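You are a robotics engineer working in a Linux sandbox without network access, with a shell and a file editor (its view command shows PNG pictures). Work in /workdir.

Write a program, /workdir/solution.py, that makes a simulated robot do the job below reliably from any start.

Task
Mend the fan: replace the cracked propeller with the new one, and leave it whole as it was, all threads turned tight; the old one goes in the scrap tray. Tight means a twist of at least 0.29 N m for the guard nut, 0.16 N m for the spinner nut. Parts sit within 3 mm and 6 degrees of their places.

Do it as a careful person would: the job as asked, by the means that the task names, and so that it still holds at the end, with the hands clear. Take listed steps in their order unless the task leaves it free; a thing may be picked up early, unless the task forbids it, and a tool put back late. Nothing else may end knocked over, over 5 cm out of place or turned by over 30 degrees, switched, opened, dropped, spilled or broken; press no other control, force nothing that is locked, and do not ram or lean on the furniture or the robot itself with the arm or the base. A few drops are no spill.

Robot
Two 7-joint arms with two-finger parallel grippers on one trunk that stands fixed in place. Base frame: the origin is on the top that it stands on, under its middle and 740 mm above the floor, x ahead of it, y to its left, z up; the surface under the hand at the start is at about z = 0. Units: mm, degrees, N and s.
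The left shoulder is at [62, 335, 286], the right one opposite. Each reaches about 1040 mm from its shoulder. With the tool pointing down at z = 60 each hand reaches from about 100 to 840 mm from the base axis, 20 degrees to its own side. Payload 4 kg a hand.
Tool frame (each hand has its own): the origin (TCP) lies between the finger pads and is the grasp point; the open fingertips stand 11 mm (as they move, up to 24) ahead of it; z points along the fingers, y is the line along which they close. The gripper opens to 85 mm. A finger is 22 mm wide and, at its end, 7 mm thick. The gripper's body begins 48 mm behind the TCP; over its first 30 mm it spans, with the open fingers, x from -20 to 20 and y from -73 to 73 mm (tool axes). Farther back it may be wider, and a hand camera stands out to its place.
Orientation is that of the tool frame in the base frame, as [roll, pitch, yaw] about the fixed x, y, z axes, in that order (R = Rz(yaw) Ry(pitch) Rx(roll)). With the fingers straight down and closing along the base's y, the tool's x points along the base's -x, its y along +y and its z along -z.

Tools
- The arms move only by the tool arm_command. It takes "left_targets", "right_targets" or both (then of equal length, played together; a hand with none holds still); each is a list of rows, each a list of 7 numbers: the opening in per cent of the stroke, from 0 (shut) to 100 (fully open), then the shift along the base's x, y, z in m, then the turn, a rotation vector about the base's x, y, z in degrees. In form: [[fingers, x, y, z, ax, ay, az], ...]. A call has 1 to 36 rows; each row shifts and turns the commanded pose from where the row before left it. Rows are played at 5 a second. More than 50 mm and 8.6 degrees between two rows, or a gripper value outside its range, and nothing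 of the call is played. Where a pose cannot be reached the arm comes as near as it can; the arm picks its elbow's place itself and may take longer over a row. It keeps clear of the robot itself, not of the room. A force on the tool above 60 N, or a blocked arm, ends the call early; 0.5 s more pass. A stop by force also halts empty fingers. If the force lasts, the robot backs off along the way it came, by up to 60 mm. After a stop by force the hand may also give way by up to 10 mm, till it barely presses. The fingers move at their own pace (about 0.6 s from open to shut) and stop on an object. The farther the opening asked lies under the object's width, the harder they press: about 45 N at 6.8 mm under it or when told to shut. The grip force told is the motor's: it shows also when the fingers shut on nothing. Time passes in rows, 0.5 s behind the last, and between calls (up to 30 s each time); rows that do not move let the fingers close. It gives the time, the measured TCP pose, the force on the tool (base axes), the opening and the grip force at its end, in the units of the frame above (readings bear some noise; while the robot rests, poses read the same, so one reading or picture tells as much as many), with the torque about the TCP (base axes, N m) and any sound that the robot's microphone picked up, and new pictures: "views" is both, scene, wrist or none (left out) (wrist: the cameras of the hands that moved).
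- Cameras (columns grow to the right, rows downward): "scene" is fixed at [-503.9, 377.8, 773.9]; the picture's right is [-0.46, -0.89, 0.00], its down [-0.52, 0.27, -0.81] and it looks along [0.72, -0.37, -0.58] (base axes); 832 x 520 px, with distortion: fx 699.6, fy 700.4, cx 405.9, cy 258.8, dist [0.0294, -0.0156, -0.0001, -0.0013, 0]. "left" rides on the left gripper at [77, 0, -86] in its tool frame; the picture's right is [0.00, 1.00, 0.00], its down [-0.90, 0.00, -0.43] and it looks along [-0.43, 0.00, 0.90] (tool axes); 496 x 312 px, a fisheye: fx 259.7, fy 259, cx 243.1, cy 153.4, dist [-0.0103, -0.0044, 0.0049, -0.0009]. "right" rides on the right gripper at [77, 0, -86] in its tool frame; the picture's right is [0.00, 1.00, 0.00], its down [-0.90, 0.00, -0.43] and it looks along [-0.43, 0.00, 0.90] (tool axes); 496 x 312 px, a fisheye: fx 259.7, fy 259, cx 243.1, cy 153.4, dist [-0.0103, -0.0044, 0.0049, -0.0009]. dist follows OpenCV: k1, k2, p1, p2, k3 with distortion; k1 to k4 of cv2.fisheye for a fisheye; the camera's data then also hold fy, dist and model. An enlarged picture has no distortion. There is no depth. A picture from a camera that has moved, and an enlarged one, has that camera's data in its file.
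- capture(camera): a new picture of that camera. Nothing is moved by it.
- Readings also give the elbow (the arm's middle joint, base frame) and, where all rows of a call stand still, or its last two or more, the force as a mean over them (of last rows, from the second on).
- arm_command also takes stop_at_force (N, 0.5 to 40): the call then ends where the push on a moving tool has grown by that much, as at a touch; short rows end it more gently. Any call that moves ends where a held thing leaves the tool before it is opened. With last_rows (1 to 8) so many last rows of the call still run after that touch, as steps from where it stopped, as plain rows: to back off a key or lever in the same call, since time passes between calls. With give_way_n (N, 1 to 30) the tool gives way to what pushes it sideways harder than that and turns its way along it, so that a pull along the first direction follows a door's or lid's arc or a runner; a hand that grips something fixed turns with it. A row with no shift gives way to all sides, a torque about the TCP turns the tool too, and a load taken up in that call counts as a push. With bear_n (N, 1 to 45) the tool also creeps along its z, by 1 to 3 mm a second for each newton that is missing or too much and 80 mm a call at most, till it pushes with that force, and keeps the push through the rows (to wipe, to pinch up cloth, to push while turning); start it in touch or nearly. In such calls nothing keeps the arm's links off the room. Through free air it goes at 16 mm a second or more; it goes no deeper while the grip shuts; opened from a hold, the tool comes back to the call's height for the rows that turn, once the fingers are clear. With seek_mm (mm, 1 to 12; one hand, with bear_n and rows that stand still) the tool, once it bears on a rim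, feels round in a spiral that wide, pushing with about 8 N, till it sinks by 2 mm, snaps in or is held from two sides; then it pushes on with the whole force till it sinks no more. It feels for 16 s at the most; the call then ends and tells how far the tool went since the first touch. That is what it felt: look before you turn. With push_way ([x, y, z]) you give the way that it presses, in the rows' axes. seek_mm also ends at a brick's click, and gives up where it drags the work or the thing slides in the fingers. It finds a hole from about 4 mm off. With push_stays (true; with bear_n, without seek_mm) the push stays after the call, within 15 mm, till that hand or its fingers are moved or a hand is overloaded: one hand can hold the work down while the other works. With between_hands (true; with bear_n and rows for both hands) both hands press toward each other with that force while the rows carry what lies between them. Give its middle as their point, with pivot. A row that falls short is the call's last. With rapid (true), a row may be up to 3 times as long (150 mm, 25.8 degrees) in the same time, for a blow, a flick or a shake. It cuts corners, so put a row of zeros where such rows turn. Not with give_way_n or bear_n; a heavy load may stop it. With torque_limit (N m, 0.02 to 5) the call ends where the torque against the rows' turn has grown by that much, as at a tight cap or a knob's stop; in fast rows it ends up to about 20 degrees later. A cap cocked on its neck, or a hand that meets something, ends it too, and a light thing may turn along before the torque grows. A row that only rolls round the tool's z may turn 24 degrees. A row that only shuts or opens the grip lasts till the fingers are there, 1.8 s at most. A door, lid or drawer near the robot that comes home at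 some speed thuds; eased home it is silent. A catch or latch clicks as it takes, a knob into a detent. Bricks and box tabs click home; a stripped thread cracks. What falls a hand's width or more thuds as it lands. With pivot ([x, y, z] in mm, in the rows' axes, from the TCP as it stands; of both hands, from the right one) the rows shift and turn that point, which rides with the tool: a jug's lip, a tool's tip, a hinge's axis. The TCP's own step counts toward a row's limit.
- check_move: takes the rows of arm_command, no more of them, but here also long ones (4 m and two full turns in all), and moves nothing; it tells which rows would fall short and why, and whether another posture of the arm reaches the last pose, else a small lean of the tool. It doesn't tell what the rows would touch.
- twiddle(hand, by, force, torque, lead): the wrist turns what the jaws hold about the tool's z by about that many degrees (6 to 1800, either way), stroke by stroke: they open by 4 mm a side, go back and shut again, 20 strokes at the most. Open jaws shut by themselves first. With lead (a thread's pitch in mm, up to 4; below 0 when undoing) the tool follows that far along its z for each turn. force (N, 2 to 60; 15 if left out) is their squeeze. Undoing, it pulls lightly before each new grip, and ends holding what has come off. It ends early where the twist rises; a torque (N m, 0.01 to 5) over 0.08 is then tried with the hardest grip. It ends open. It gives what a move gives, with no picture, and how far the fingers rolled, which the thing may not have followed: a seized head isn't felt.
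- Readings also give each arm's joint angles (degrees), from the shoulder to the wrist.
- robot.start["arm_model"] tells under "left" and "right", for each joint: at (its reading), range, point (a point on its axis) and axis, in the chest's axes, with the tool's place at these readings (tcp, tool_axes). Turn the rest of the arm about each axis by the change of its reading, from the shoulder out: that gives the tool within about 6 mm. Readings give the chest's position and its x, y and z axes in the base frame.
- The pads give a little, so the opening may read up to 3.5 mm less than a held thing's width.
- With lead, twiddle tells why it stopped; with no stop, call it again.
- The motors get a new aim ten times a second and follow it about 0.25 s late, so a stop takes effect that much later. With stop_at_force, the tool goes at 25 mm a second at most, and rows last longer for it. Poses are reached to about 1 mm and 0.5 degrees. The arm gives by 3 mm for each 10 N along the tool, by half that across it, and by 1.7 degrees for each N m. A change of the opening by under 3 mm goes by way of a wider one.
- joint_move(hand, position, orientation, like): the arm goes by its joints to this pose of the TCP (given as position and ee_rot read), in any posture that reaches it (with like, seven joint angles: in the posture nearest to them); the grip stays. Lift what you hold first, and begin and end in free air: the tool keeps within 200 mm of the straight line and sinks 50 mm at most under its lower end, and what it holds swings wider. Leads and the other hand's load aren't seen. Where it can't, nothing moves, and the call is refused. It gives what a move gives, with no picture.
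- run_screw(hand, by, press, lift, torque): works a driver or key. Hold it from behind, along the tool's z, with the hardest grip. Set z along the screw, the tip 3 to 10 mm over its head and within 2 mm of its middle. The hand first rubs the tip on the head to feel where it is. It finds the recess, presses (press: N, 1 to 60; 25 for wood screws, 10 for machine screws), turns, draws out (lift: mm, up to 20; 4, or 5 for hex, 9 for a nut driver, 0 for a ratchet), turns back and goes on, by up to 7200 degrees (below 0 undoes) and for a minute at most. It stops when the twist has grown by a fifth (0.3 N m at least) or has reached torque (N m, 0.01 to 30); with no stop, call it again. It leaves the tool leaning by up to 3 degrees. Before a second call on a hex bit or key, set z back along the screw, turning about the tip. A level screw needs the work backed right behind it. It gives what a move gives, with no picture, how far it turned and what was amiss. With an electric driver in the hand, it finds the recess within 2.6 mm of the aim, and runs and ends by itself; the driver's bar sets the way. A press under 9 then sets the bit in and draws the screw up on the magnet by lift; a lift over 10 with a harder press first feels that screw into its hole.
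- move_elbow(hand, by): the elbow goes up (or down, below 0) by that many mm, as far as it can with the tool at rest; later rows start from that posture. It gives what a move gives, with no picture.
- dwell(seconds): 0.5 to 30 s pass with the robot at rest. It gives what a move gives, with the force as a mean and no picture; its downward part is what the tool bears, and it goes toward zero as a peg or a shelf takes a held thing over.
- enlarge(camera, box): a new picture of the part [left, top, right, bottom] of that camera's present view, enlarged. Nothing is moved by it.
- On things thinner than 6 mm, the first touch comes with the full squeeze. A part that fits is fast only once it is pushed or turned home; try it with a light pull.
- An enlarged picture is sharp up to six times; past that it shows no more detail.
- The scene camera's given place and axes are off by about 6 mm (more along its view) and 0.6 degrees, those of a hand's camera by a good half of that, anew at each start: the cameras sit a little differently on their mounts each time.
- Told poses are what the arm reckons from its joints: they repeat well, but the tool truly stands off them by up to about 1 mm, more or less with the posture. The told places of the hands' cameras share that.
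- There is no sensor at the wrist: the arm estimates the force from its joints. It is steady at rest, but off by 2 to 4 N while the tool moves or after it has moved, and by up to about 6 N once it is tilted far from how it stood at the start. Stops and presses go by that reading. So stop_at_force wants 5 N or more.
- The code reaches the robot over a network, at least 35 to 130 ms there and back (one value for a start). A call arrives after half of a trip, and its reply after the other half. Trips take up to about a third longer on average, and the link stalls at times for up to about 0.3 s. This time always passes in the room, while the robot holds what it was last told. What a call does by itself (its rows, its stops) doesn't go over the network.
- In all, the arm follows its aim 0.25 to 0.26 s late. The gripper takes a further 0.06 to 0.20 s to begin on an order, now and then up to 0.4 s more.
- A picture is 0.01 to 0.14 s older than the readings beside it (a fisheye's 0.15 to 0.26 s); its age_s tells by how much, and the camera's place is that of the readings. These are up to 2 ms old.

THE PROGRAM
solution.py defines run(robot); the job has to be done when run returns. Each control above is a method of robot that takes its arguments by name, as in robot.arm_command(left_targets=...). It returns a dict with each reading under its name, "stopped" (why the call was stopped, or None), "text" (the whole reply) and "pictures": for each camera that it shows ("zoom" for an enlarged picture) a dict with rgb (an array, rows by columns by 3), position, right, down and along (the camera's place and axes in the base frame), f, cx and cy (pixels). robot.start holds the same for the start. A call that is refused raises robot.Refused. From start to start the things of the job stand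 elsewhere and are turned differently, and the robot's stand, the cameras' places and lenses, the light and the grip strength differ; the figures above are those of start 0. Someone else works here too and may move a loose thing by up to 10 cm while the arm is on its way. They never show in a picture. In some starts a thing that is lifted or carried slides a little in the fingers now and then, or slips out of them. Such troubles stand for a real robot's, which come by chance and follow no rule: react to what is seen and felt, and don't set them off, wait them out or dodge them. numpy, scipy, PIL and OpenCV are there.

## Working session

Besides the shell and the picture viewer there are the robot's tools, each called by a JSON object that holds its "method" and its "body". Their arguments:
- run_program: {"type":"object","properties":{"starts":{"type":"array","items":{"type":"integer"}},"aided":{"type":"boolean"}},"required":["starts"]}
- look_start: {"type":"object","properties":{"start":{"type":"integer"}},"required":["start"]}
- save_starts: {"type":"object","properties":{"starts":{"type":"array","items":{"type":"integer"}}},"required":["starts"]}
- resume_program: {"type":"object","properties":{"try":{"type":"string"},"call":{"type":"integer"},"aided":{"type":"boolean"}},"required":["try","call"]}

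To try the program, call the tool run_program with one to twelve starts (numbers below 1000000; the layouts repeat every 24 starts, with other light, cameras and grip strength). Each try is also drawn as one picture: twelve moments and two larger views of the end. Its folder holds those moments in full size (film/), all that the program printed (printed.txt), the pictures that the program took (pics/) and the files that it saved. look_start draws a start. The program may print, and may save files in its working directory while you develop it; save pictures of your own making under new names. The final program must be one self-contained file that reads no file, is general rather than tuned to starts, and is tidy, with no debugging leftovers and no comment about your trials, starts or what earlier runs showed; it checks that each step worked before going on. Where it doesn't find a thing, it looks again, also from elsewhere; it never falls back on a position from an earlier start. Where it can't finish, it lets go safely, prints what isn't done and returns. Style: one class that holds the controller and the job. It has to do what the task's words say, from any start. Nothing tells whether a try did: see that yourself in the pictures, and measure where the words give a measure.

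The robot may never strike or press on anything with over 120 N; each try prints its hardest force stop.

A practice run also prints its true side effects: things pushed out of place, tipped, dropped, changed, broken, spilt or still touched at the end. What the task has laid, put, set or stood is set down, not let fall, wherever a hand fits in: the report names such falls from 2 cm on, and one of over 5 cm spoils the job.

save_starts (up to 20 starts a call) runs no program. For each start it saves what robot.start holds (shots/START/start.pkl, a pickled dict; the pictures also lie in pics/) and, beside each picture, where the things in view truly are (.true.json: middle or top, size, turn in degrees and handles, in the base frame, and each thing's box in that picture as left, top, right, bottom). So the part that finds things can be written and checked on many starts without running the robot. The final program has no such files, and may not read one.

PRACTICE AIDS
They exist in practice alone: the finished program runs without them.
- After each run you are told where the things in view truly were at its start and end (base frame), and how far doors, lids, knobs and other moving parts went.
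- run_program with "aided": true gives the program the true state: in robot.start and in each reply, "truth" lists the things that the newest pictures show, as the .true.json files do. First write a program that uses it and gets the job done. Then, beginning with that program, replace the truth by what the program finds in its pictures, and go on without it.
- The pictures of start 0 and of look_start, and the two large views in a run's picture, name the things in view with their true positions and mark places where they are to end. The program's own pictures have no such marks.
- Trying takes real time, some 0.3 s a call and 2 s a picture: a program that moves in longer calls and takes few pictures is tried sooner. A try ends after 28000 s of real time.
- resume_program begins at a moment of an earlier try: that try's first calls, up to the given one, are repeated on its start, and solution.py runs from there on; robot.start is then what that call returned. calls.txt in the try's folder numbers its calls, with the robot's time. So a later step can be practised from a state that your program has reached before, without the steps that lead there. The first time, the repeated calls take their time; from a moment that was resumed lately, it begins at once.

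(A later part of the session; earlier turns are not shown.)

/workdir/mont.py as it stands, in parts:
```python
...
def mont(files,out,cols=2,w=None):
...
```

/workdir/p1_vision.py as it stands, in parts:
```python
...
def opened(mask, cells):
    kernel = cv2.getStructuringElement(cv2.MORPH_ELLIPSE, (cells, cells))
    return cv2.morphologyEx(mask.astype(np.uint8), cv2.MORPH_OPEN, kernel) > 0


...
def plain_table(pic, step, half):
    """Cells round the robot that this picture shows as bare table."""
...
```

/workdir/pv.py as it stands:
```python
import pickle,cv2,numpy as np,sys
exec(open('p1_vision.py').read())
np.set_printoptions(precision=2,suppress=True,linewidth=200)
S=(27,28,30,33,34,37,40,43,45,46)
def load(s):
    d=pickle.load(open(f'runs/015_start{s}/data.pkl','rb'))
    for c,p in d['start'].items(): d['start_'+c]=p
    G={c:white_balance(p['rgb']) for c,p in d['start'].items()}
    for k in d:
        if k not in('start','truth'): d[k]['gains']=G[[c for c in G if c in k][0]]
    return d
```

View /workdir/start0/pics/000_scene.png

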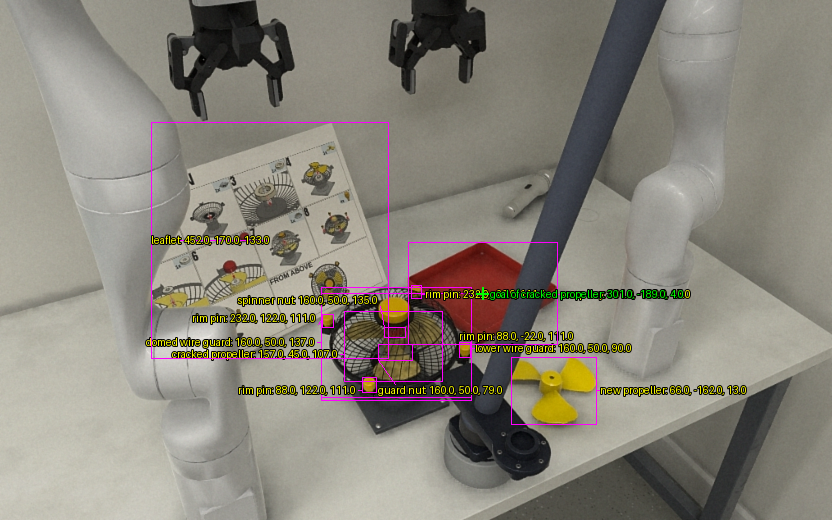

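```bash
cd /workdir && ls runs runs/014_start0 runs/014_start0/pics && cat runs/014_start0/printed.txt | cut -c1-260 | head -120; cat t2.py
```

```text
runs:
003_start10
004_start0
005_start0
006_start0
007_start0
008_start0
009_start0
010_start0
011_start0
012_start0
013_start0
014_start0
015_start27
015_start28
015_start30
015_start33
015_start34
015_start37
015_start40
015_start43
015_start45
015_start46

runs/014_start0:
calls.txt
film
film.png
pics
printed.txt
solution.py

runs/014_start0/pics:
000_left.json
000_left.png
000_right.json
000_right.png
000_scene.json
000_scene.png
014_zoom.json
014_zoom.png
015_zoom.json
015_zoom.png
016_right.json
016_right.png
021_zoom.json
021_zoom.png
022_right.json
022_right.png
027_right.json
027_right.png
031_right.json
031_right.png
032_zoom.json
032_zoom.png
037_right.json
037_right.png
041_zoom.json
041_zoom.png
045_zoom.json
045_zoom.png
046_scene.json
046_scene.png
051_left.json
051_left.png
052_zoom.json
052_zoom.png
054_left.json
054_left.png
058_left.json
058_left.png
[1] to t=3.0 right p=[329.4, -329.6, 420.9] r=[179.9, -0.1, 89.9] F=[-1.4, -0.2, 1.8] T=[0.26, -0.06, -0.04] w=85.2 ff=0.1 stop=None []
      err [-0.6  0.4  0.9] [ 0.1 -0.1 -0.1] q [-8.3, -5.9, -6.8, 91.2, -0.8, 94.6, 91.3] [15.9, -329.0, 703.9]
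[2] to t=6.4 left p=[330.0, 180.5, 419.5] r=[-179.9, 0.1, -69.9] F=[0.3, -0.4, -0.3] T=[-0.04, 0.11, 0.05] w=85.2 ff=0.0 stop=None []
      err [ 0.   0.5 -0.5] [ 0.13 -0.06  0.1 ] q [21.4, -0.4, -7.4, 86.3, 0.1, 94.1, 41.1] [58.0, 337.0, 707.0]
[3] to t=8.7 left p=[230.9, 122.9, 199.4] r=[179.9, 0.2, -135.2] F=[1.1, 1.0, -0.5] T=[-0.45, 0.15, 0.13] w=30.0 ff=0.0 stop=None []
      err [-1.1  0.9 -0.6] [ 0.21 -0.07 -0.2 ] q [32.3, 4.0, -19.0, 125.0, 1.9, 51.3, 82.7] [86.0, 320.0, 705.8]
[4] to t=10.1 left p=[231.1, 122.4, 136.7] r=[179.9, 0.2, -135.1] F=[0.8, 0.5, -0.1] T=[-0.18, 0.06, 0.15] w=30.0 ff=0.0 stop=None []
      err [-0.9  0.4 -0.3] [ 0.21 -0.07 -0.1 ] q [34.4, 12.3, -18.6, 131.6, 6.8, 37.0, 77.1] [135.9, 285.1, 697.1]
[5] grip t=11.5 left p=[231.3, 122.4, 136.9] r=[179.9, 0.2, -135.1] F=[0.7, 0.2, -0.5] T=[-0.17, -0.05, 0.15] w=15.6 ff=44.7 stop=None []
[6] to t=13.0 left p=[231.6, 122.6, 159.7] r=[179.9, 0.2, -135.1] F=[1.4, 0.7, -1.7] T=[-0.22, 0.12, 0.29] w=15.6 ff=45.0 stop=None ['heard: pop']
      err [-0.4  0.6 -0.3] [ 0.21 -0.07 -0.1 ] q [33.0, 9.0, -19.4, 129.3, 4.7, 42.4, 79.4] [117.0, 300.0, 702.0]
[7] to t=14.4 left p=[231.6, 123.1, 300.1] r=[180.0, -0.1, -135.0] F=[0.2, 1.2, -1.1] T=[-0.16, 0.05, 0.08] w=15.6 ff=44.9 stop=None []
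      err [-0.4  1.1  0.1] [-0.07  0.07 -0.  ] q [29.7, -3.9, -18.7, 111.4, -1.4, 72.3, 87.1] [36.1, 349.9, 706.1]
[8] to t=19.8 left p=[379.1, 31.1, 380.5] r=[134.9, 0.1, 0.2] F=[0.7, 2.7, -1.8] T=[-0.58, 0.24, -0.23] w=15.6 ff=44.9 stop=None []
      err [-0.9  1.4  0.8] [-0.1  0.1  0.2] q [15.4, 4.5, 1.8, 105.4, -48.7, 66.7, 5.0] [93.0, 326.1, 705.1]
[9] to t=22.2 right p=[379.3, -54.1, 405.3] r=[-179.7, -44.9, 89.9] F=[-4.0, -2.3, -0.2] T=[0.22, -0.41, -0.02] w=25.6 ff=0.0 stop=None []
      err [-0.7   0.35  0.85] [-0.1   0.21  0.11] q [-1.2, 3.4, -11.8, 101.7, -46.1, 72.1, 93.3] [84.0, -336.0, 706.1]
[10] to t=24.4 right p=[379.5, -11.6, 362.6] r=[-179.9, -45.0, 90.0] F=[-4.5, -3.1, 0.4] T=[0.35, -0.35, 0.0] w=25.6 ff=0.1 stop=None []
      err [-0.5   0.42  0.58] [0.   0.07 0.07] q [3.4, 6.9, -15.3, 106.4, -48.1, 60.6, 94.0] [108.9, -332.9, 704.1]
[11] zoom right [116. 125. 372. 286.] 1.59 times; it has an f, cx and cy of its own
[12] zoom left [134. 107. 354. 245.] 2.01 times; it has an f, cx and cy of its own
       dom [160, 50, 137] -90 t0 | spi [160, 50, 135] -90 t0 | rim [232, -22, 111] -90 t0 | rim [379, 13, 362] 36 t43 | rim [88, 122, 111] -90 t0 | rim [88, -22, 111] -90 t0
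[14] grip t=26.0 right p=[379.0, -11.7, 362.7] r=[-179.9, -45.0, 90.1] F=[-7.1, -2.6, 0.8] T=[0.29, -0.42, -0.04] w=5.6 ff=41.5 stop=None []
[15] grip t=27.1 left p=[379.0, 30.9, 380.3] r=[134.9, 0.1, 0.2] F=[0.7, 2.1, -1.6] T=[-0.46, 0.26, -0.11] w=30.4 ff=0.0 stop=None []
[16] to t=28.3 left p=[378.9, 73.6, 422.6] r=[134.9, 0.0, 0.3] F=[-0.1, 2.8, -2.2] T=[-0.51, -0.01, -0.24] w=30.4 ff=0.1 stop=None []
      err [-1.1   1.48  0.48] [-0.1 -0.   0.3] q [11.3, 1.6, 5.1, 100.5, -46.4, 76.9, 4.1] [73.0, 332.9, 706.1]
[17] zoom right [116. 125. 372. 286.] 1.59 times; it has an f, cx and cy of its own
       dom [160, 50, 137] -90 t0 | spi [160, 50, 135] -90 t0 | rim [232, -22, 111] -90 t0 | rim [380, 13, 362] 36 t44 | rim [88, 122, 111] -90 t0 | rim [88, -22, 111] -90 t0
[19] to t=32.4 right p=[329.7, -399.9, 330.6] r=[-179.9, 0.2, 0.0] F=[-0.8, -0.5, 1.5] T=[0.28, 0.08, 0.03] w=5.6 ff=42.5 stop=None []
      err [-0.3  0.1  0.6] [ 0.1  0.2 -0. ] q [-24.5, -3.6, -8.9, 105.6, -0.6, 78.1, 15.7] [32.9, -324.1, 706.0]
[20] to t=34.6 right p=[330.3, -398.3, 45.7] r=[-180.0, 0.0, 0.1] F=[-2.5, 0.1, 1.1] T=[0.03, -0.4, -0.04] w=5.6 ff=42.2 stop=None []
      err [0.3 1.7 0.7] [0.  0.  0.1] q [-17.8, 27.9, -4.4, 136.8, 7.8, 15.5, 6.5] [246.0, -394.9, 658.1]
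[21] to t=36.0 right p=[330.1, -399.1, 26.2] r=[-180.0, 0.1, 0.1] F=[-1.6, -0.8, 0.9] T=[0.3, -0.16, 0.21] w=5.6 ff=42.7 stop=None []
      err [0.1 0.9 0.7] [-0.   0.1  0.1] q [-16.9, 31.7, -3.0, 137.5, 8.4, 11.1, 6.2] [270.1, -399.0, 644.1]
       dom [160, 50, 137] -90 t0 | spi [160, 50, 135] -90 t0 | rim [232, -22, 111] -90 t0 | rim [348, -400, 8] -88 t88 | rim [88, 122, 111] -90 t0 | rim [88, -22, 111] -90 t0
[23] grip t=37.4 right p=[330.1, -399.2, 26.1] r=[-180.0, 0.1, 0.1] F=[-1.6, -0.8, 0.9] T=[0.25, -0.11, 0.16] w=26.0 ff=0.2 stop=None []
[24] to t=39.0 right p=[329.8, -399.2, 60.4] r=[-180.0, 0.1, 0.1] F=[-2.1, -0.8, 0.7] T=[0.25, -0.3, 0.0] w=26.0 ff=0.0 stop=None []
      err [-0.2  0.8  0.4] [-0.   0.1  0.1] q [-18.9, 25.2, -5.4, 136.1, 7.2, 19.0, 7.2] [227.0, -392.9, 667.2]
       dom [160, 50, 137] -90 t0 | spi [160, 50, 135] -90 t0 | rim [232, -22, 111] -90 t0 | rim [348, -400, 8] -90 t90 | rim [88, 122, 111] -90 t0 | rim [88, -22, 111] -90 t0
[26] zoom right [165. 112. 324. 212.] 2.96 times; it has an f, cx and cy of its own
[27] to t=40.5 right p=[330.3, -399.1, 26.0] r=[-180.0, 0.1, 0.1] F=[-1.7, -0.6, 1.7] T=[0.08, -0.29, 0.2] w=26.0 ff=0.0 stop=None []
      err [0.3 0.9 0.5] [-0.   0.1  0.1] q [-16.9, 31.7, -3.0, 137.4, 8.4, 11.1, 6.2] [270.0, -399.0, 643.9]
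[28] grip t=41.9 right p=[330.2, -399.1, 26.0] r=[-180.0, 0.1, 0.1] F=[-1.3, -0.9, 2.1] T=[0.15, -0.21, 0.24] w=5.6 ff=42.4 stop=None []
[29] to t=44.0 right p=[329.7, -398.6, 330.0] r=[-180.0, 0.1, 0.1] F=[-0.7, -0.2, 1.6] T=[0.04, -0.04, -0.02] w=5.6 ff=42.0 stop=None []
      err [-0.3  1.4  0. ] [-0.   0.1  0.1] q [-23.3, -3.7, -8.1, 105.8, -0.5, 78.0, 15.5] [32.0, -324.1, 705.8]
       dom [160, 50, 137] -90 t0 | spi [160, 50, 135] -90 t0 | rim [232, -22, 111] -90 t0 | rim [347, -399, 312] -90 t90 | rim [88, 122, 111] -90 t0 | rim [88, -22, 111] -90 t0
[31] to t=48.2 right p=[379.6, -10.8, 362.9] r=[179.8, -45.1, 90.3] F=[-4.5, -1.4, 0.0] T=[0.17, -0.46, -0.11] w=5.6 ff=42.6 stop=None []
      err [-0.4   1.22  0.88] [ 0.1  -0.14  0.16] q [3.4, 6.9, -15.3, 106.4, -48.2, 60.5, 94.3] [109.2, -333.0, 704.0]
[32] to t=50.1 left p=[379.1, 30.7, 379.6] r=[134.9, 0.1, 0.2] F=[1.2, 2.6, -0.1] T=[-0.35, 0.11, -0.35] w=30.4 ff=0.0 stop=None []
      err [-0.9  1.  -0.1] [-0.1  0.1  0.2] q [15.2, 4.5, 1.4, 105.5, -48.7, 66.4, 5.1] [93.0, 326.7, 704.9]
[33] zoom left [134. 107. 355. 246.] 2.00 times; it has an f, cx and cy of its own
[34] grip t=51.4 left p=[379.0, 30.7, 379.5] r=[134.9, 0.1, 0.2] F=[1.2, 2.4, 0.4] T=[-0.24, 0.14, -0.3] w=15.2 ff=45.3 stop=None []
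[35] grip t=52.8 right p=[379.6, -11.9, 362.7] r=[179.8, -45.1, 90.2] F=[-3.9, -1.6, 0.1] T=[0.13, -0.39, -0.09] w=26.0 ff=0.0 stop=None []
[36] to t=54.1 right p=[379.7, -54.2, 405.0] r=[179.7, -45.1, 90.2] F=[-3.3, -1.9, -0.7] T=[0.24, -0.24, 0.03] w=26.0 ff=0.0 stop=None []
      err [-0.3   0.25  0.55] [ 0.1  -0.21 -0.01] q [-1.3, 3.2, -11.8, 102.1, -46.4, 71.6, 93.7] [81.9, -336.0, 706.0]
[37] zoom left [134. 107. 355. 247.] 2.00 times; it has an f, cx and cy of its own
[39] to t=56.5 right p=[329.8, -329.3, 421.3] r=[179.8, -0.1, 89.8] F=[-1.6, -1.1, 1.4] T=[0.25, -0.08, -0.02] w=26.0 ff=0.1 stop=None []
      err [-0.2  0.7  1.3] [ 0.1 -0.2 -0.2] q [-6.6, -5.9, -5.5, 91.0, -0.6, 94.7, 91.0] [15.9, -329.9, 704.1]
[40] to t=61.6 left p=[231.4, 122.1, 299.6] r=[-179.9, -0.1, -134.9] F=[0.9, 1.0, -0.1] T=[-0.29, 0.11, 0.19] w=15.2 ff=44.6 stop=None []
      err [-0.6  0.1 -0.4] [-0.14 -0.    0.1 ] q [29.1, -3.8, -19.4, 111.4, -1.5, 72.1, 87.0] [35.9, 350.1, 706.0]
[41] to t=63.2 left p=[231.3, 122.8, 154.4] r=[-179.9, 0.0, -134.9] F=[1.1, 0.7, -0.8] T=[-0.3, 0.27, 0.02] w=15.2 ff=44.7 stop=None []
      err [-0.7  0.8 -0.6] [-0.07 -0.07  0.1 ] q [31.6, 9.8, -21.0, 130.0, 5.3, 40.9, 78.7] [122.1, 299.1, 701.0]
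       dom [160, 50, 137] -90 t0 | spi [160, 50, 135] -90 t0 | rim [232, -22, 111] -90 t0 | rim [231, 122, 129] -90 t1 | rim [88, 122, 111] -90 t0 | rim [88, -22, 111] -90 t0
[43] zoom left [157. 128. 326. 234.] 2.73 times; it has an f, cx and cy of its own
[44] to t=65.5 left p=[232.4, 122.8, 135.7] r=[-180.0, 0.0, -134.9] F=[0.8, 2.6, 7.2] T=[-0.18, 0.32, 0.24] w=15.2 ff=44.7 stop=None ['heard: snap']
      err [0.4 0.8 2.7] [-0.  -0.   0.1] q [32.5, 12.6, -20.3, 131.7, 7.3, 36.6, 76.6] [138.9, 286.9, 697.0]
       dom [160, 50, 137] -90 t0 | spi [160, 50, 135] -90 t0 | rim [232, -22, 111] -90 t0 | rim [232, 122, 111] -90 t2 | rim [88, 122, 111] -90 t0 | rim [88, -22, 111] -90 t0
[46] grip t=67.2 left p=[232.3, 122.9, 135.7] r=[-180.0, -0.1, -134.9] F=[1.1, 0.7, -2.0] T=[-0.24, 0.25, 0.22] w=30.0 ff=0.1 stop=None []
[47] to t=68.2 left p=[231.8, 122.3, 199.5] r=[-179.8, -0.1, -134.9] F=[2.8, 0.0, -1.8] T=[-0.12, 0.46, 0.08] w=30.0 ff=0.0 stop=None []
      err [-0.2  0.3 -0.5] [-0.21 -0.07  0.1 ] q [29.3, 4.1, -21.9, 125.0, 1.9, 51.0, 82.5] [86.9, 322.1, 706.0]
       dom [160, 50, 137] -90 t0 | spi [160, 50, 135] -90 t0 | rim [232, -22, 111] -90 t0 | rim [232, 122, 111] -90 t2 | rim [88, 122, 111] -90 t0 | rim [88, -22, 111] -90 t0
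from pv import *
np.set_printoptions(precision=2,suppress=True,linewidth=200)
for s in (27,28,30,33,34,37,40,43,45,46):
    d=load(s);F=np.array(d['truth']['domed wire guard']['centre'][:2])
    for h in('left','right'):
        P=[d[f'{h}_cal{i}'] for i in range(3)]
        f,ax,ang=calibrate(P,F+3)
        res=[];rad=[];ar=[]
        for p in P:
            q=corrected(p,f);k=find_round(q,F,20,KNOB_RADIUS,KNOB_TOP,'orange');res.append(k-ax)
            pins=find_pins(q,k);rad.append(np.mean([norm(x-ax) for x in pins]))
            ar+=[norm(x-ax-PIN_CIRCLE*unit(heading(x-ax)-wrap(heading(x-ax)-ang,90))) for x in pins]
        print(s,h[0],f,'axis',ax-F,round(wrap(ang-45,90),2),'knobres',np.round(np.abs(res).max(),2),'rad',np.round(rad,1),'n',len(ar),'pinres',np.round([np.mean(ar),np.max(ar)],2))
```

```bash
cd /workdir && tail -60 solution.py; ls shots shots/0 shots/0/pics; cat shots/0/pics/*scene.true.json | head -c 3000
```

```text
            m=max(1,int(np.ceil(np.linalg.norm(e)/10)))
            r=s.call('arm_command',**{h+'_targets':[[float(s.g[h]),*map(float,k*e/1000/m),*map(float,k*rv/m)]]*m})
        print('   settle',i,np.asarray(p)-s.p(h),(R*s.R(h).inv()).as_rotvec(degrees=True))
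    def pins(s,c):
        T=s.call('capture',camera=c).get('truth');T=T['things'] if isinstance(T,dict) else T
        T=[t for t in T if 'pin' in t['name'] or 'dome' in t['name']]
        print('      ',' | '.join(f"{t['name'][:3]} {[int(v) for v in t['centre']]} {t['yaw']:.0f} t{t['tilt']}" for t in T));return T
class M(D):
    """moves that keep track of the commanded pose"""
    def __init__(s,robot):
        D.__init__(s,robot);s.aim={h:(s.p(h),s.R(h)) for h in('left','right')}
    def sync(s,h): s.aim[h]=(s.p(h),s.R(h))
    def to(s,h,p=None,R=None,g=None,step=40,tag='to',spin=None,hold=0,**k):
        p0,R0=s.aim[h];p=p0 if p is None else np.asarray(p,float);R=R0 if R is None else R
        if g is not None:s.g[h]=g
        Z=Rot.from_euler('z',spin or 0,degrees=True)
        rest=((Z*R0).inv()*R).as_rotvec(degrees=True)
        n=max(1,int(np.ceil(max(np.linalg.norm(p-p0)/step,(abs(spin or 0)+np.linalg.norm(rest))/8))))
        rows=[];prev=R0
        for i in range(1,n+1):
            Q=Rot.from_euler('z',(spin or 0)*i/n,degrees=True)*R0*Rot.from_rotvec(rest*i/n,degrees=True)
            rows.append([float(s.g[h]),*map(float,(p-p0)/n/1000),*map(float,(Q*prev.inv()).as_rotvec(degrees=True))]);prev=Q
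        rows+=[[float(s.g[h]),0,0,0,0,0,0]]*hold
        for i in range(0,len(rows),36):
            r=s.call('arm_command',**{h+'_targets':rows[i:i+36]},**k)
            if r['stopped']:break
        s.aim[h]=(p,R)
        s.show(h,r,tag);print('      err',s.p(h)-p,(s.R(h)*R.inv()).as_rotvec(degrees=True),'q',s.last[h+'_joint angles'],s.last[h+'_elbow'])
        if r['stopped']:s.sync(h)
        return r
    def fly(s,h,p,R,**k):
        x=R.apply([1,0,0]);yaw=np.degrees(np.arctan2(x[1],x[0]))
        return s.to(h,p,R,spin=s.turnto(h,p,yaw),**k)
    def along(s,h,d,**k):
        p,R=s.aim[h];return s.to(h,p+R.apply(d),**k)
def frame(x,z):
    x=np.array(x,float);z=np.array(z,float);x/=np.linalg.norm(x);z/=np.linalg.norm(z)
    return Rot.from_matrix(np.stack([x,np.cross(z,x),z],1))
def run(robot):
    d=M(robot);out={'start':robot.start['pictures']};T={}
    def note(r):
        t=r.get('truth');t=t['things'] if isinstance(t,dict) else t
        for x in t or []: T[x['name']]=x
    def cap(c,key):
        r=d.call('capture',camera=c);note(r);out[key]=r['pictures'][c];d.full[c]=out[key]
    note(robot.start)
    S={'left':1,'right':-1}
    for h in S: d.fly(h,[340,330*S[h],430],down(0,12))
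    for h in S: cap(h,h+'_front')
    for h in S: d.fly(h,[340,330*S[h],430],down(0,-14));cap(h,h+'_back')
    cap('scene','scene')
    F=np.array(T['domed wire guard']['centre'][:2])
    for h in S:
        b=np.array([60,330*S[h]]);az=np.degrees(np.arctan2(*(F-b)[::-1]))
        for i,(z,dy) in enumerate([(330,0),(225,-80),(225,80)]):
            if i==1: d.to(h,[*F,280])
            d.fly(h,[*F,z],down(az+dy));cap(h,f'{h}_cal{i}')
        d.to(h,[*F,350]);d.fly(h,[340,330*S[h],430],down(0))
    out['truth']=T
    pickle.dump(out,open('data.pkl','wb'))
shots:
0
1
10
11
12
13
14
15
16
17
18
19
2
20
21
22
23
3
4
5
6
7
8
9

shots/0:
pics
start.pkl

shots/0/pics:
000_left.json
000_left.png
000_left.true.json
000_right.json
000_right.png
000_right.true.json
000_scene.json
000_scene.png
000_scene.true.json
{"time_s": 0.0, "things": [{"name": "lower wire guard", "centre": [160.0, 50.0, 90.0], "size": [184.0, 184.0, 40.0], "yaw": -90.0, "tilt": 0, "foot_top_z": [70.0, 110.0], "box": [321, 293, 471, 400]}, {"name": "new propeller", "centre": [66.0, -162.0, 13.0], "size": [134.0, 140.0, 26.0], "yaw": 22.0, "tilt": 0, "foot_top_z": [0.0, 26.0], "box": [511, 357, 596, 424]}, {"name": "domed wire guard", "centre": [160.0, 50.0, 137.0], "size": [184.0, 184.0, 65.0], "yaw": -90.0, "tilt": 0, "foot_top_z": [104.0, 169.0], "box": [321, 287, 471, 397]}, {"name": "guard nut", "centre": [160.0, 50.0, 79.0], "size": [48.0, 46.0, 12.0], "yaw": -90.0, "tilt": 0, "foot_top_z": [73.0, 85.0], "box": [378, 344, 412, 360]}, {"name": "spinner nut", "centre": [160.0, 50.0, 135.0], "size": [30.0, 30.0, 18.0], "yaw": -90.0, "tilt": 0, "foot_top_z": [125.0, 144.0], "box": [384, 327, 405, 337]}, {"name": "rim pin", "centre": [232.0, -22.0, 111.0], "size": [16.0, 16.0, 27.0], "yaw": -90.0, "tilt": 0, "foot_top_z":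 [97.0, 124.0], "box": [411, 285, 421, 298]}, {"name": "rim pin", "centre": [232.0, 122.0, 111.0], "size": [16.0, 16.0, 27.0], "yaw": -90.0, "tilt": 0, "foot_top_z": [97.0, 124.0], "box": [322, 314, 333, 327]}, {"name": "rim pin", "centre": [88.0, 122.0, 111.0], "size": [16.0, 16.0, 27.0], "yaw": -90.0, "tilt": 0, "foot_top_z": [97.0, 124.0], "box": [362, 377, 376, 392]}, {"name": "rim pin", "centre": [88.0, -22.0, 111.0], "size": [16.0, 16.0, 27.0], "yaw": -90.0, "tilt": 0, "foot_top_z": [97.0, 124.0], "box": [459, 342, 470, 357]}, {"name": "cracked propeller", "centre": [157.0, 45.0, 107.0], "size": [134.0, 140.0, 26.0], "yaw": -90.0, "tilt": 0, "foot_top_z": [94.0, 120.0], "box": [344, 311, 442, 381]}, {"name": "scrap", "top": [301.0, -189.0, 4.0], "size": [184.0, 184.0], "yaw": -78.0}, {"name": "leaflet", "centre": [452.0, 170.0, 133.0], "size": [420.0, 193.0, 265.0], "yaw": -78.0, "tilt": 0, "foot_top_z": [0.0, 265.0], "box": [151, 122, 388, 358]}, {"name": "scrap tray", "centre": [301.0, -189.0, 15.0], "size": [190.0, 190.0, 30.0], "yaw": -78.0, "tilt": 0, "foot_top_z": [0.0, 30.0], "box": [408, 242, 557, 344]}]}
```

```bash
cd /workdir && python3 mont.py v/a.png 4 400 runs/014_start0/pics/014_zoom.png runs/014_start0/pics/015_zoom.png runs/014_start0/pics/021_zoom.png runs/014_start0/pics/022_right.png runs/014_start0/pics/032_zoom.png runs/014_start0/pics/041_zoom.png runs/014_start0/pics/045_zoom.png runs/014_start0/pics/052_zoom.png; ls runs/009_start0/pics runs/010_start0/pics runs/011_start0/pics | grep png | tr '\n' ' '; cat mont.py
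```

```text
107_right.png 110_right.png 113_right.png 116_right.png 119_right.png 122_right.png 124_right.png 126_zoom.png 132_right.png 134_zoom.png 136_zoom.png 139_zoom.png 141_zoom.png 146_right.png 147_zoom.png 153_right.png 154_zoom.png 158_zoom.png 161_right.png 164_zoom.png 167_right.png 180_right.png 186_right.png 188_zoom.png 190_zoom.png 192_zoom.png 195_zoom.png 198_zoom.png 199_zoom.png 200_zoom.png 206_right.png 208_right.png 210_right.png 213_zoom.png 215_zoom.png 219_right.png 221_right.png 222_zoom.png 224_right.png 227_right.png 235_right.png 244_left.png 250_left.png 260_left.png 263_left.png 264_scene.png 265_zoom.png 283_left.png import sys,cv2,numpy as np
def mont(files,out,cols=2,w=None):
    ims=[cv2.imread(f) if isinstance(f,str) else f for f in files]
    w=w or max(i.shape[1] for i in ims)
    ims=[cv2.resize(i,(w,int(i.shape[0]*w/i.shape[1])),interpolation=cv2.INTER_AREA if i.shape[1]>w else cv2.INTER_CUBIC) for i in ims]
    for i,f in zip(ims,files):
        if isinstance(f,str): cv2.putText(i,f.split('/')[-1][:-4],(4,14),0,.45,(255,0,255),1)
    h=max(i.shape[0] for i in ims)
    ims=[np.pad(i,((0,h-i.shape[0]),(0,0),(0,0))) for i in ims]
    while len(ims)%cols: ims.append(np.zeros_like(ims[0]))
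    cv2.imwrite(out,np.vstack([np.hstack(ims[k:k+cols]) for k in range(0,len(ims),cols)]))
if __name__=='__main__':
    mont(sys.argv[4:],sys.argv[1],int(sys.argv[2]),int(sys.argv[3]) or None)
```

View /workdir/v/a.png

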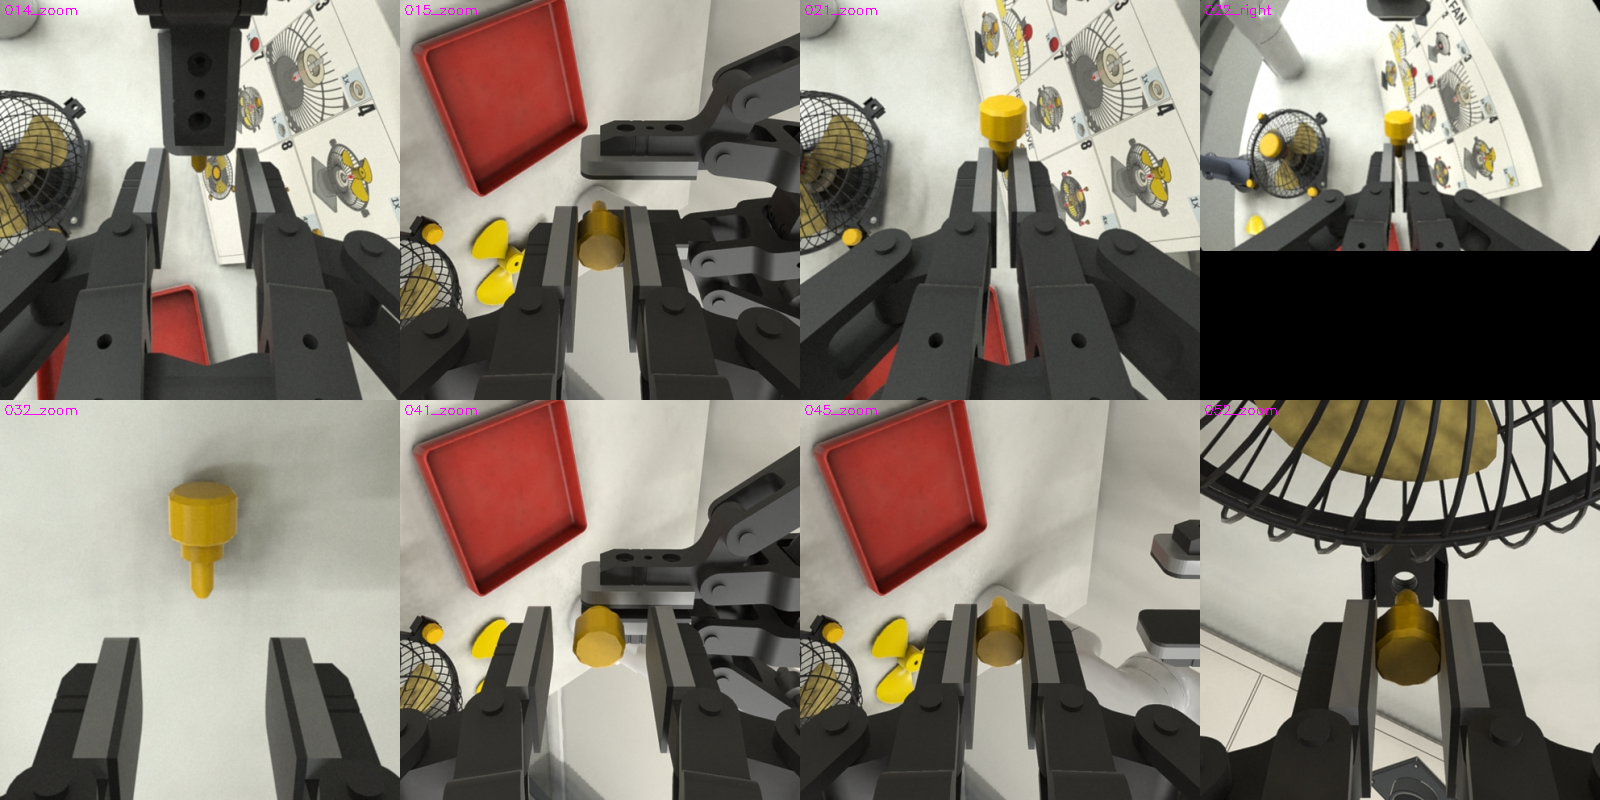

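```bash
cd /workdir && python3 mont.py v/a.png 5 330 runs/009_start0/pics/*zoom.png runs/010_start0/pics/*zoom.png runs/011_start0/pics/*zoom.png; grep -v "^ " runs/011_start0/printed.txt | cut -c1-230 | head -60
```

```text
[1] go t=399.2 right p=[160.6, 49.3, 180.6] r=[-179.9, 0.4, 74.9] F=[-1.7, -2.5, 0.7] T=[0.42, -0.04, 0.14] w=63.6 ff=0.1 stop=None []
[2] go t=400.2 right p=[159.2, 50.0, 129.7] r=[-180.0, 0.1, 74.9] F=[-1.3, -0.2, 0.7] T=[0.2, -0.11, 0.22] w=63.6 ff=0.0 stop=None []
[3] go t=402.1 right p=[160.2, 49.9, 97.5] r=[-180.0, 0.0, 74.9] F=[-1.5, -0.7, 0.8] T=[0.11, -0.34, 0.14] w=63.6 ff=0.0 stop=None []
[4] grip t=403.8 right p=[160.1, 50.0, 97.9] r=[179.9, -0.1, 75.3] F=[-2.1, -1.3, 4.1] T=[0.26, -0.32, 0.08] w=48.0 ff=44.7 stop=None []
[6] tw t=415.9 right p=[160.2, 50.0, 97.8] r=[179.8, -0.1, 66.2] F=[-2.1, -1.2, 0.3] T=[0.24, -0.26, 0.23] w=70.9 ff=0.1 stop=the twist at the wrist rose to the torque asked for ['fingers rolled: 1.0', 'strokes: 2']
[8] go t=417.1 right p=[159.5, 50.0, 180.4] r=[179.9, 0.0, 74.7] F=[-2.0, -0.2, 0.4] T=[0.1, -0.25, 0.03] w=63.6 ff=0.0 stop=None []
[  60.24 -161.09]
[-0.01 -0.31 -0.95]
[10] go t=419.7 right p=[60.6, -152.8, 159.5] r=[-179.9, 18.0, 88.4] F=[-0.6, -1.0, 1.7] T=[0.16, -0.14, 0.07] w=42.8 ff=0.1 stop=None []
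[11] go t=420.9 right p=[60.5, -154.4, 65.3] r=[-180.0, 18.2, 87.7] F=[-1.6, 0.1, 2.0] T=[0.21, -0.23, 0.17] w=42.8 ff=0.0 stop=None []
[12] zoom right [172. 127. 315. 217.] 3.30 times; it has an f, cx and cy of its own
[13] go t=422.5 right p=[60.7, -154.4, 40.7] r=[-180.0, 18.1, 88.2] F=[0.7, -1.0, 1.9] T=[0.37, 0.05, 0.0] w=42.8 ff=0.0 stop=None []
[14] zoom right [163. 158. 323. 259.] 2.82 times; it has an f, cx and cy of its own
[15] grip t=424.9 right p=[60.4, -155.2, 41.0] r=[-180.0, 18.1, 88.2] F=[0.3, -0.7, 2.2] T=[0.26, 0.04, 0.0] w=29.6 ff=45.4 stop=None []
[16] rel t=427.1 right p=[60.6, -155.0, 200.8] r=[-179.9, 18.1, 88.2] F=[0.1, -0.8, 1.8] T=[0.19, 0.01, -0.01] w=29.6 ff=44.8 stop=None []
[18] go t=428.9 right p=[160.0, 57.1, 180.2] r=[-179.9, 17.9, 88.2] F=[-0.9, 0.2, 0.3] T=[-0.03, -0.15, 0.19] w=29.6 ff=45.1 stop=None []
[20] zoom right [124. 110. 363. 260.] 1.79 times; it has an f, cx and cy of its own
[21] go t=431.9 right p=[160.3, 56.7, 134.9] r=[-179.9, 17.9, 88.1] F=[-0.7, 0.1, 1.7] T=[0.08, -0.04, 0.0] w=29.6 ff=44.8 stop=stopped in row 2 (right hand): the force on the tool changed by as much as was asked; the commanded po
[23] grip t=433.5 right p=[160.3, 56.7, 134.9] r=[-179.9, 17.8, 87.6] F=[-0.4, 0.0, 1.2] T=[0.02, -0.08, 0.11] w=42.8 ff=0.1 stop=None []
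[24] rel t=434.5 right p=[160.1, 56.7, 185.4] r=[-179.9, 17.7, 87.7] F=[-1.3, 0.5, 0.5] T=[0.09, -0.14, 0.05] w=42.8 ff=0.1 stop=None []
[26] go t=436.9 right p=[329.8, -9.2, 178.8] r=[179.7, 0.2, 75.3] F=[-1.1, 0.0, 0.6] T=[-0.04, -0.2, 0.1] w=33.5 ff=0.1 stop=None []
[27] go t=439.0 right p=[330.3, -10.2, 46.0] r=[179.9, -0.2, 74.7] F=[-0.8, -1.1, 1.6] T=[0.18, -0.02, 0.1] w=33.5 ff=0.0 stop=None []
[28] go t=440.4 right p=[330.2, -9.4, 23.5] r=[180.0, 0.0, 75.2] F=[-1.5, -0.4, 1.0] T=[0.16, -0.29, 0.23] w=33.5 ff=0.1 stop=None []
[29] grip t=441.8 right p=[330.2, -9.0, 23.9] r=[180.0, 0.0, 75.2] F=[-1.4, -1.0, 2.0] T=[0.17, -0.26, 0.22] w=21.6 ff=44.5 stop=None []
[30] go t=443.1 right p=[329.9, -9.4, 179.5] r=[-179.7, -0.1, 74.7] F=[-0.9, 0.4, 0.6] T=[0.06, -0.17, 0.1] w=21.6 ff=44.8 stop=None []
[31] go t=444.9 right p=[160.0, 49.5, 179.9] r=[-180.0, 0.0, 75.2] F=[-1.4, -1.3, 1.6] T=[0.33, -0.13, 0.12] w=21.6 ff=44.3 stop=None []
[32] go t=447.3 right p=[160.1, 50.0, 143.9] r=[-180.0, 0.0, 75.2] F=[-1.8, -1.3, 1.9] T=[0.25, -0.23, 0.11] w=21.6 ff=44.7 stop=stopped in row 1 (right hand): the force on the tool changed by as much as was asked; the commanded p
[34] grip t=448.7 right p=[160.1, 50.0, 143.8] r=[-180.0, -0.1, 75.2] F=[-1.8, -1.2, 1.5] T=[0.21, -0.3, 0.13] w=30.4 ff=0.0 stop=None []
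[35] go t=449.7 right p=[159.8, 50.2, 220.2] r=[-180.0, -0.1, 74.6] F=[-0.7, -1.2, 0.3] T=[0.24, 0.09, 0.04] w=30.4 ff=0.1 stop=None []
[36] go t=452.0 right p=[299.8, -200.6, 300.7] r=[179.9, 0.3, 74.8] F=[-2.0, -0.5, 1.5] T=[-0.08, -0.28, 0.22] w=30.4 ff=0.0 stop=None []
[37] go t=453.3 left p=[200.0, 570.6, 110.0] r=[179.9, 0.0, -10.2] F=[1.2, 0.9, 0.2] T=[-0.28, 0.33, 0.21] w=68.4 ff=0.1 stop=None []
[38] go t=455.3 left p=[199.7, 571.4, 74.3] r=[179.9, 0.0, -9.7] F=[0.7, 1.3, 0.3] T=[-0.45, 0.19, 0.21] w=68.4 ff=0.1 stop=None []
[39] grip t=456.9 left p=[199.7, 571.4, 74.4] r=[180.0, 0.0, -9.7] F=[0.5, 0.4, 2.6] T=[-0.25, -0.03, 0.18] w=41.2 ff=45.1 stop=None []
[40] rel t=458.4 left p=[199.9, 571.8, 90.1] r=[180.0, 0.0, -9.7] F=[1.4, 0.7, -2.5] T=[-0.22, 0.15, 0.26] w=41.2 ff=44.4 stop=None []
[42] go t=460.1 left p=[199.7, 568.8, 289.6] r=[-179.9, 0.0, -10.2] F=[0.6, 1.2, -2.3] T=[-0.33, 0.18, 0.23] w=41.2 ff=44.5 stop=None []
[43] go t=462.8 left p=[269.8, 331.2, 290.3] r=[-179.8, -0.1, -39.7] F=[0.7, 0.6, -1.3] T=[-0.2, 0.26, 0.02] w=41.2 ff=45.5 stop=None []
[44] go t=464.4 left p=[249.6, 149.8, 289.5] r=[179.8, 0.1, -70.1] F=[1.5, 0.8, -2.4] T=[-0.22, 0.35, 0.06] w=41.2 ff=44.7 stop=None []
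[45] go t=465.9 left p=[159.4, 50.7, 290.2] r=[179.9, 0.0, -70.1] F=[1.4, 0.4, -2.0] T=[-0.2, 0.29, 0.13] w=41.2 ff=44.6 stop=None []
[46] go t=467.9 left p=[161.2, 49.9, 200.3] r=[-179.7, -0.1, -70.6] F=[1.4, 0.5, -0.5] T=[-0.19, 0.28, 0.08] w=41.2 ff=45.2 stop=None []
[48] rel t=468.7 left p=[160.7, 49.7, 197.3] r=[-179.7, 0.0, -70.6] F=[1.1, 0.9, 0.0] T=[-0.26, 0.25, 0.07] w=41.2 ff=44.6 stop=None []
[49] rel t=469.5 left p=[161.0, 49.4, 193.8] r=[-179.7, 0.0, -70.6] F=[1.3, 0.4, -0.7] T=[-0.2, 0.33, 0.07] w=41.2 ff=44.7 stop=None []
[50] rel t=470.2 left p=[160.9, 49.2, 191.7] r=[-179.7, 0.0, -70.6] F=[0.6, -0.2, -1.0] T=[-0.13, 0.26, -0.01] w=41.2 ff=44.6 stop=None []
[51] rel t=471.0 left p=[160.9, 49.4, 187.8] r=[-179.7, 0.0, -70.6] F=[0.6, 0.7, -0.9] T=[-0.28, 0.23, 0.0] w=41.2 ff=44.8 stop=None []
[52] rel t=471.8 left p=[161.1, 49.1, 185.7] r=[-179.7, -0.1, -70.6] F=[0.5, 1.1, 0.1] T=[-0.26, 0.22, 0.08] w=41.2 ff=45.0 stop=None []
[53] rel t=472.5 left p=[161.2, 49.2, 182.3] r=[-179.7, 0.0, -70.6] F=[0.4, -0.7, -0.3] T=[-0.09, 0.19, 0.08] w=41.2 ff=44.6 stop=None []
[54] rel t=473.3 left p=[160.4, 49.6, 180.1] r=[-179.8, 0.2, -70.5] F=[-0.6, -0.1, 1.4] T=[-0.05, 0.38, 0.1] w=41.2 ff=45.3 stop=None []
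[55] rel t=474.1 left p=[160.3, 50.2, 178.3] r=[-180.0, 0.0, -70.8] F=[-1.8, 2.7, 5.0] T=[-0.2, 0.35, -0.03] w=41.2 ff=45.0 stop=None ['heard: thud']
[57] grip t=476.1 left p=[160.3, 50.3, 178.2] r=[-180.0, 0.0, -70.8] F=[1.5, -0.5, -0.1] T=[-0.16, 0.26, 0.1] w=60.1 ff=0.0 stop=None []
[58] rel t=477.1 left p=[160.5, 49.0, 226.5] r=[180.0, -0.2, -70.7] F=[1.2, 1.1, -1.0] T=[-0.33, 0.28, 0.09] w=60.1 ff=0.0 stop=None []
[61] zoom scene [296. 269. 498. 397.] 4.06 times; it has an f, cx and cy of its own
[62] go t=479.7 left p=[231.4, 122.1, 214.2] r=[-179.8, -0.1, -135.0] F=[0.5, 0.2, 0.2] T=[-0.05, 0.17, 0.1] w=0.0 ff=33.1 stop=None []
[63] go t=480.6 left p=[232.5, 122.1, 168.2] r=[179.9, 0.0, -134.9] F=[0.5, 0.0, -0.3] T=[-0.26, 0.25, 0.06] w=0.0 ff=32.9 stop=None []
[64] go t=482.6 left p=[232.1, 121.4, 147.8] r=[-180.0, 0.1, -134.8] F=[1.4, -0.7, 1.1] T=[-0.22, 0.34, 0.13] w=0.0 ff=35.4 stop=stopped in row 1 (left hand): the force on the tool changed by as much as was asked; the commanded po
[65] go t=483.6 left p=[232.5, 122.6, 214.5] r=[-179.8, 0.0, -134.8] F=[0.7, -0.4, 0.0] T=[0.0, 0.2, 0.27] w=0.0 ff=33.1 stop=None []
[66] go t=486.6 left p=[232.1, -21.7, 214.7] r=[-180.0, 0.1, -45.0] F=[1.4, -0.3, 0.4] T=[-0.03, 0.43, 0.14] w=0.0 ff=32.9 stop=None []
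[67] go t=487.8 left p=[232.3, -21.7, 167.7] r=[-180.0, 0.0, -45.2] F=[1.6, 0.2, -0.8] T=[-0.13, 0.49, 0.19] w=0.0 ff=32.6 stop=None []
[68] go t=489.6 left p=[234.7, -26.0, 156.5] r=[179.7, -1.2, -45.1] F=[0.2, 1.7, 3.4] T=[-0.41, 0.16, 0.07] w=0.0 ff=35.0 stop=stopped in row 1 (left hand): the force on the tool changed by as much as was asked; the commanded pose
[69] go t=490.6 left p=[231.9, -21.2, 213.5] r=[-180.0, 0.2, -45.1] F=[-0.6, 0.7, -0.4] T=[-0.25, 0.2, 0.1] w=0.0 ff=32.8 stop=None []
[70] go t=493.6 left p=[87.4, -22.3, 214.4] r=[-180.0, 0.1, 45.1] F=[1.2, 0.1, 0.3] T=[-0.12, 0.31, 0.13] w=0.0 ff=32.4 stop=None []
[71] go t=494.6 left p=[88.5, -21.5, 167.8] r=[-179.7, 0.1, 45.2] F=[1.5, -0.2, 0.4] T=[-0.13, 0.33, 0.19] w=0.0 ff=32.5 stop=None []
```

View /workdir/v/a.png

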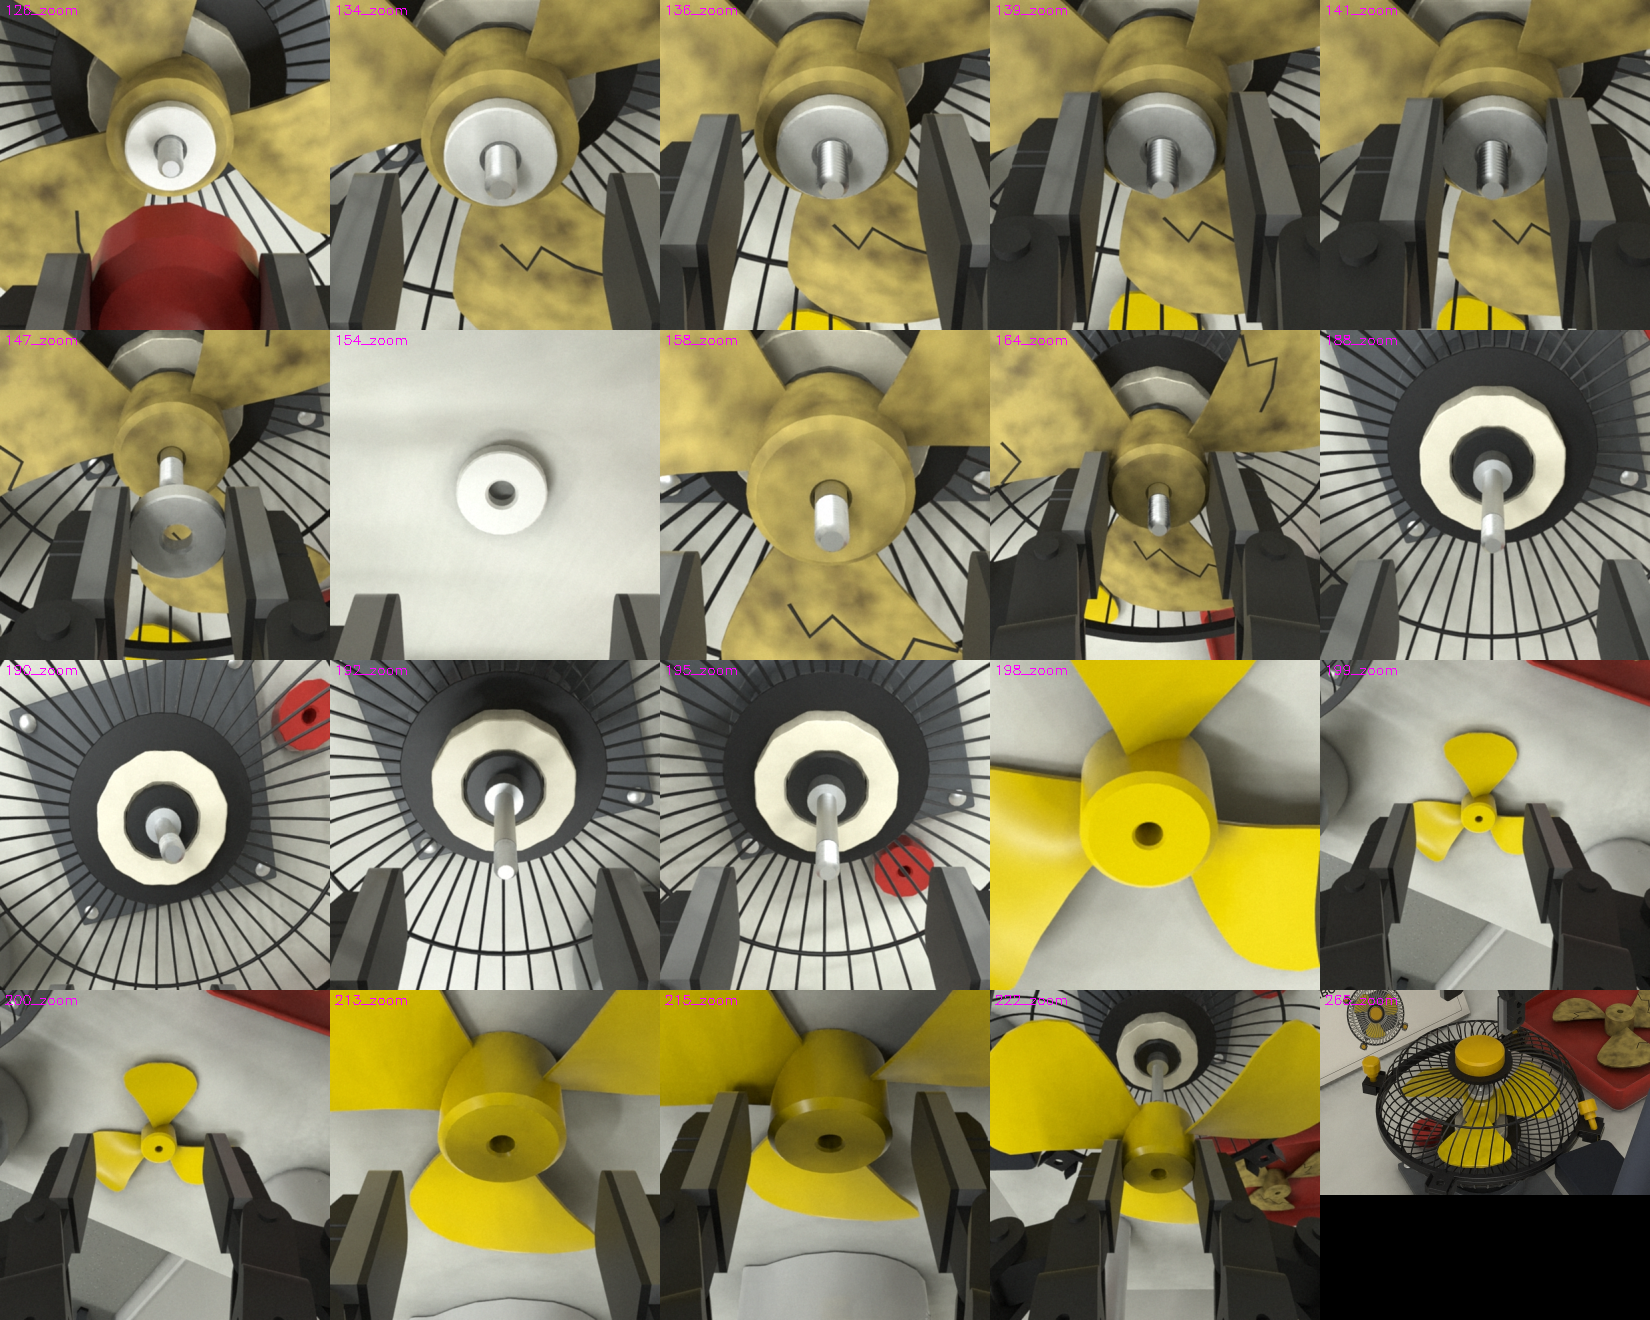

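```bash
cd /workdir && cat > t5.py <<'EOF'
from pv import *
from mont import mont
ims=[]
for s in (27,33,40,45):
    d=load(s)
    for k in ('left_front','left_back','right_front','right_back'):
        ims.append(cv2.cvtColor(d[k]['rgb'],cv2.COLOR_RGB2BGR))
mont(ims,'v/a.png',4,420)
ims=[]
for s in S:
    d=load(s);tot=0
    for k in ('left_front','left_back','right_front','right_back'):
        m,xy=plain_table(d[k],5,1000)
        m=opened(m,9)
        tot=tot+m.astype(int)
    im=np.dstack([np.clip(tot*100,0,255)]*3).astype(np.uint8)
    for n,t in d['truth'].items():
        c=t.get('centre')
        if c is None: continue
        box=cv2.boxPoints(((c[0],c[1]),tuple(t['size'][:2]),t['yaw'] if n!='leaflet' else t['yaw']))
        cv2.polylines(im,[((box+1000)/5).astype(np.int32)],True,(0,0,255))
    for b in((60,330),(60,-330)): cv2.circle(im,((b[0]+1000)//5,(b[1]+1000)//5),9,(0,255,0))
    ims.append(np.ascontiguousarray(im[::-1,130:].transpose(1,0,2)[::-1]))
mont(ims,'v/b.png',4,420)
EOF
python3 t5.py
```

```text
(no output)
```

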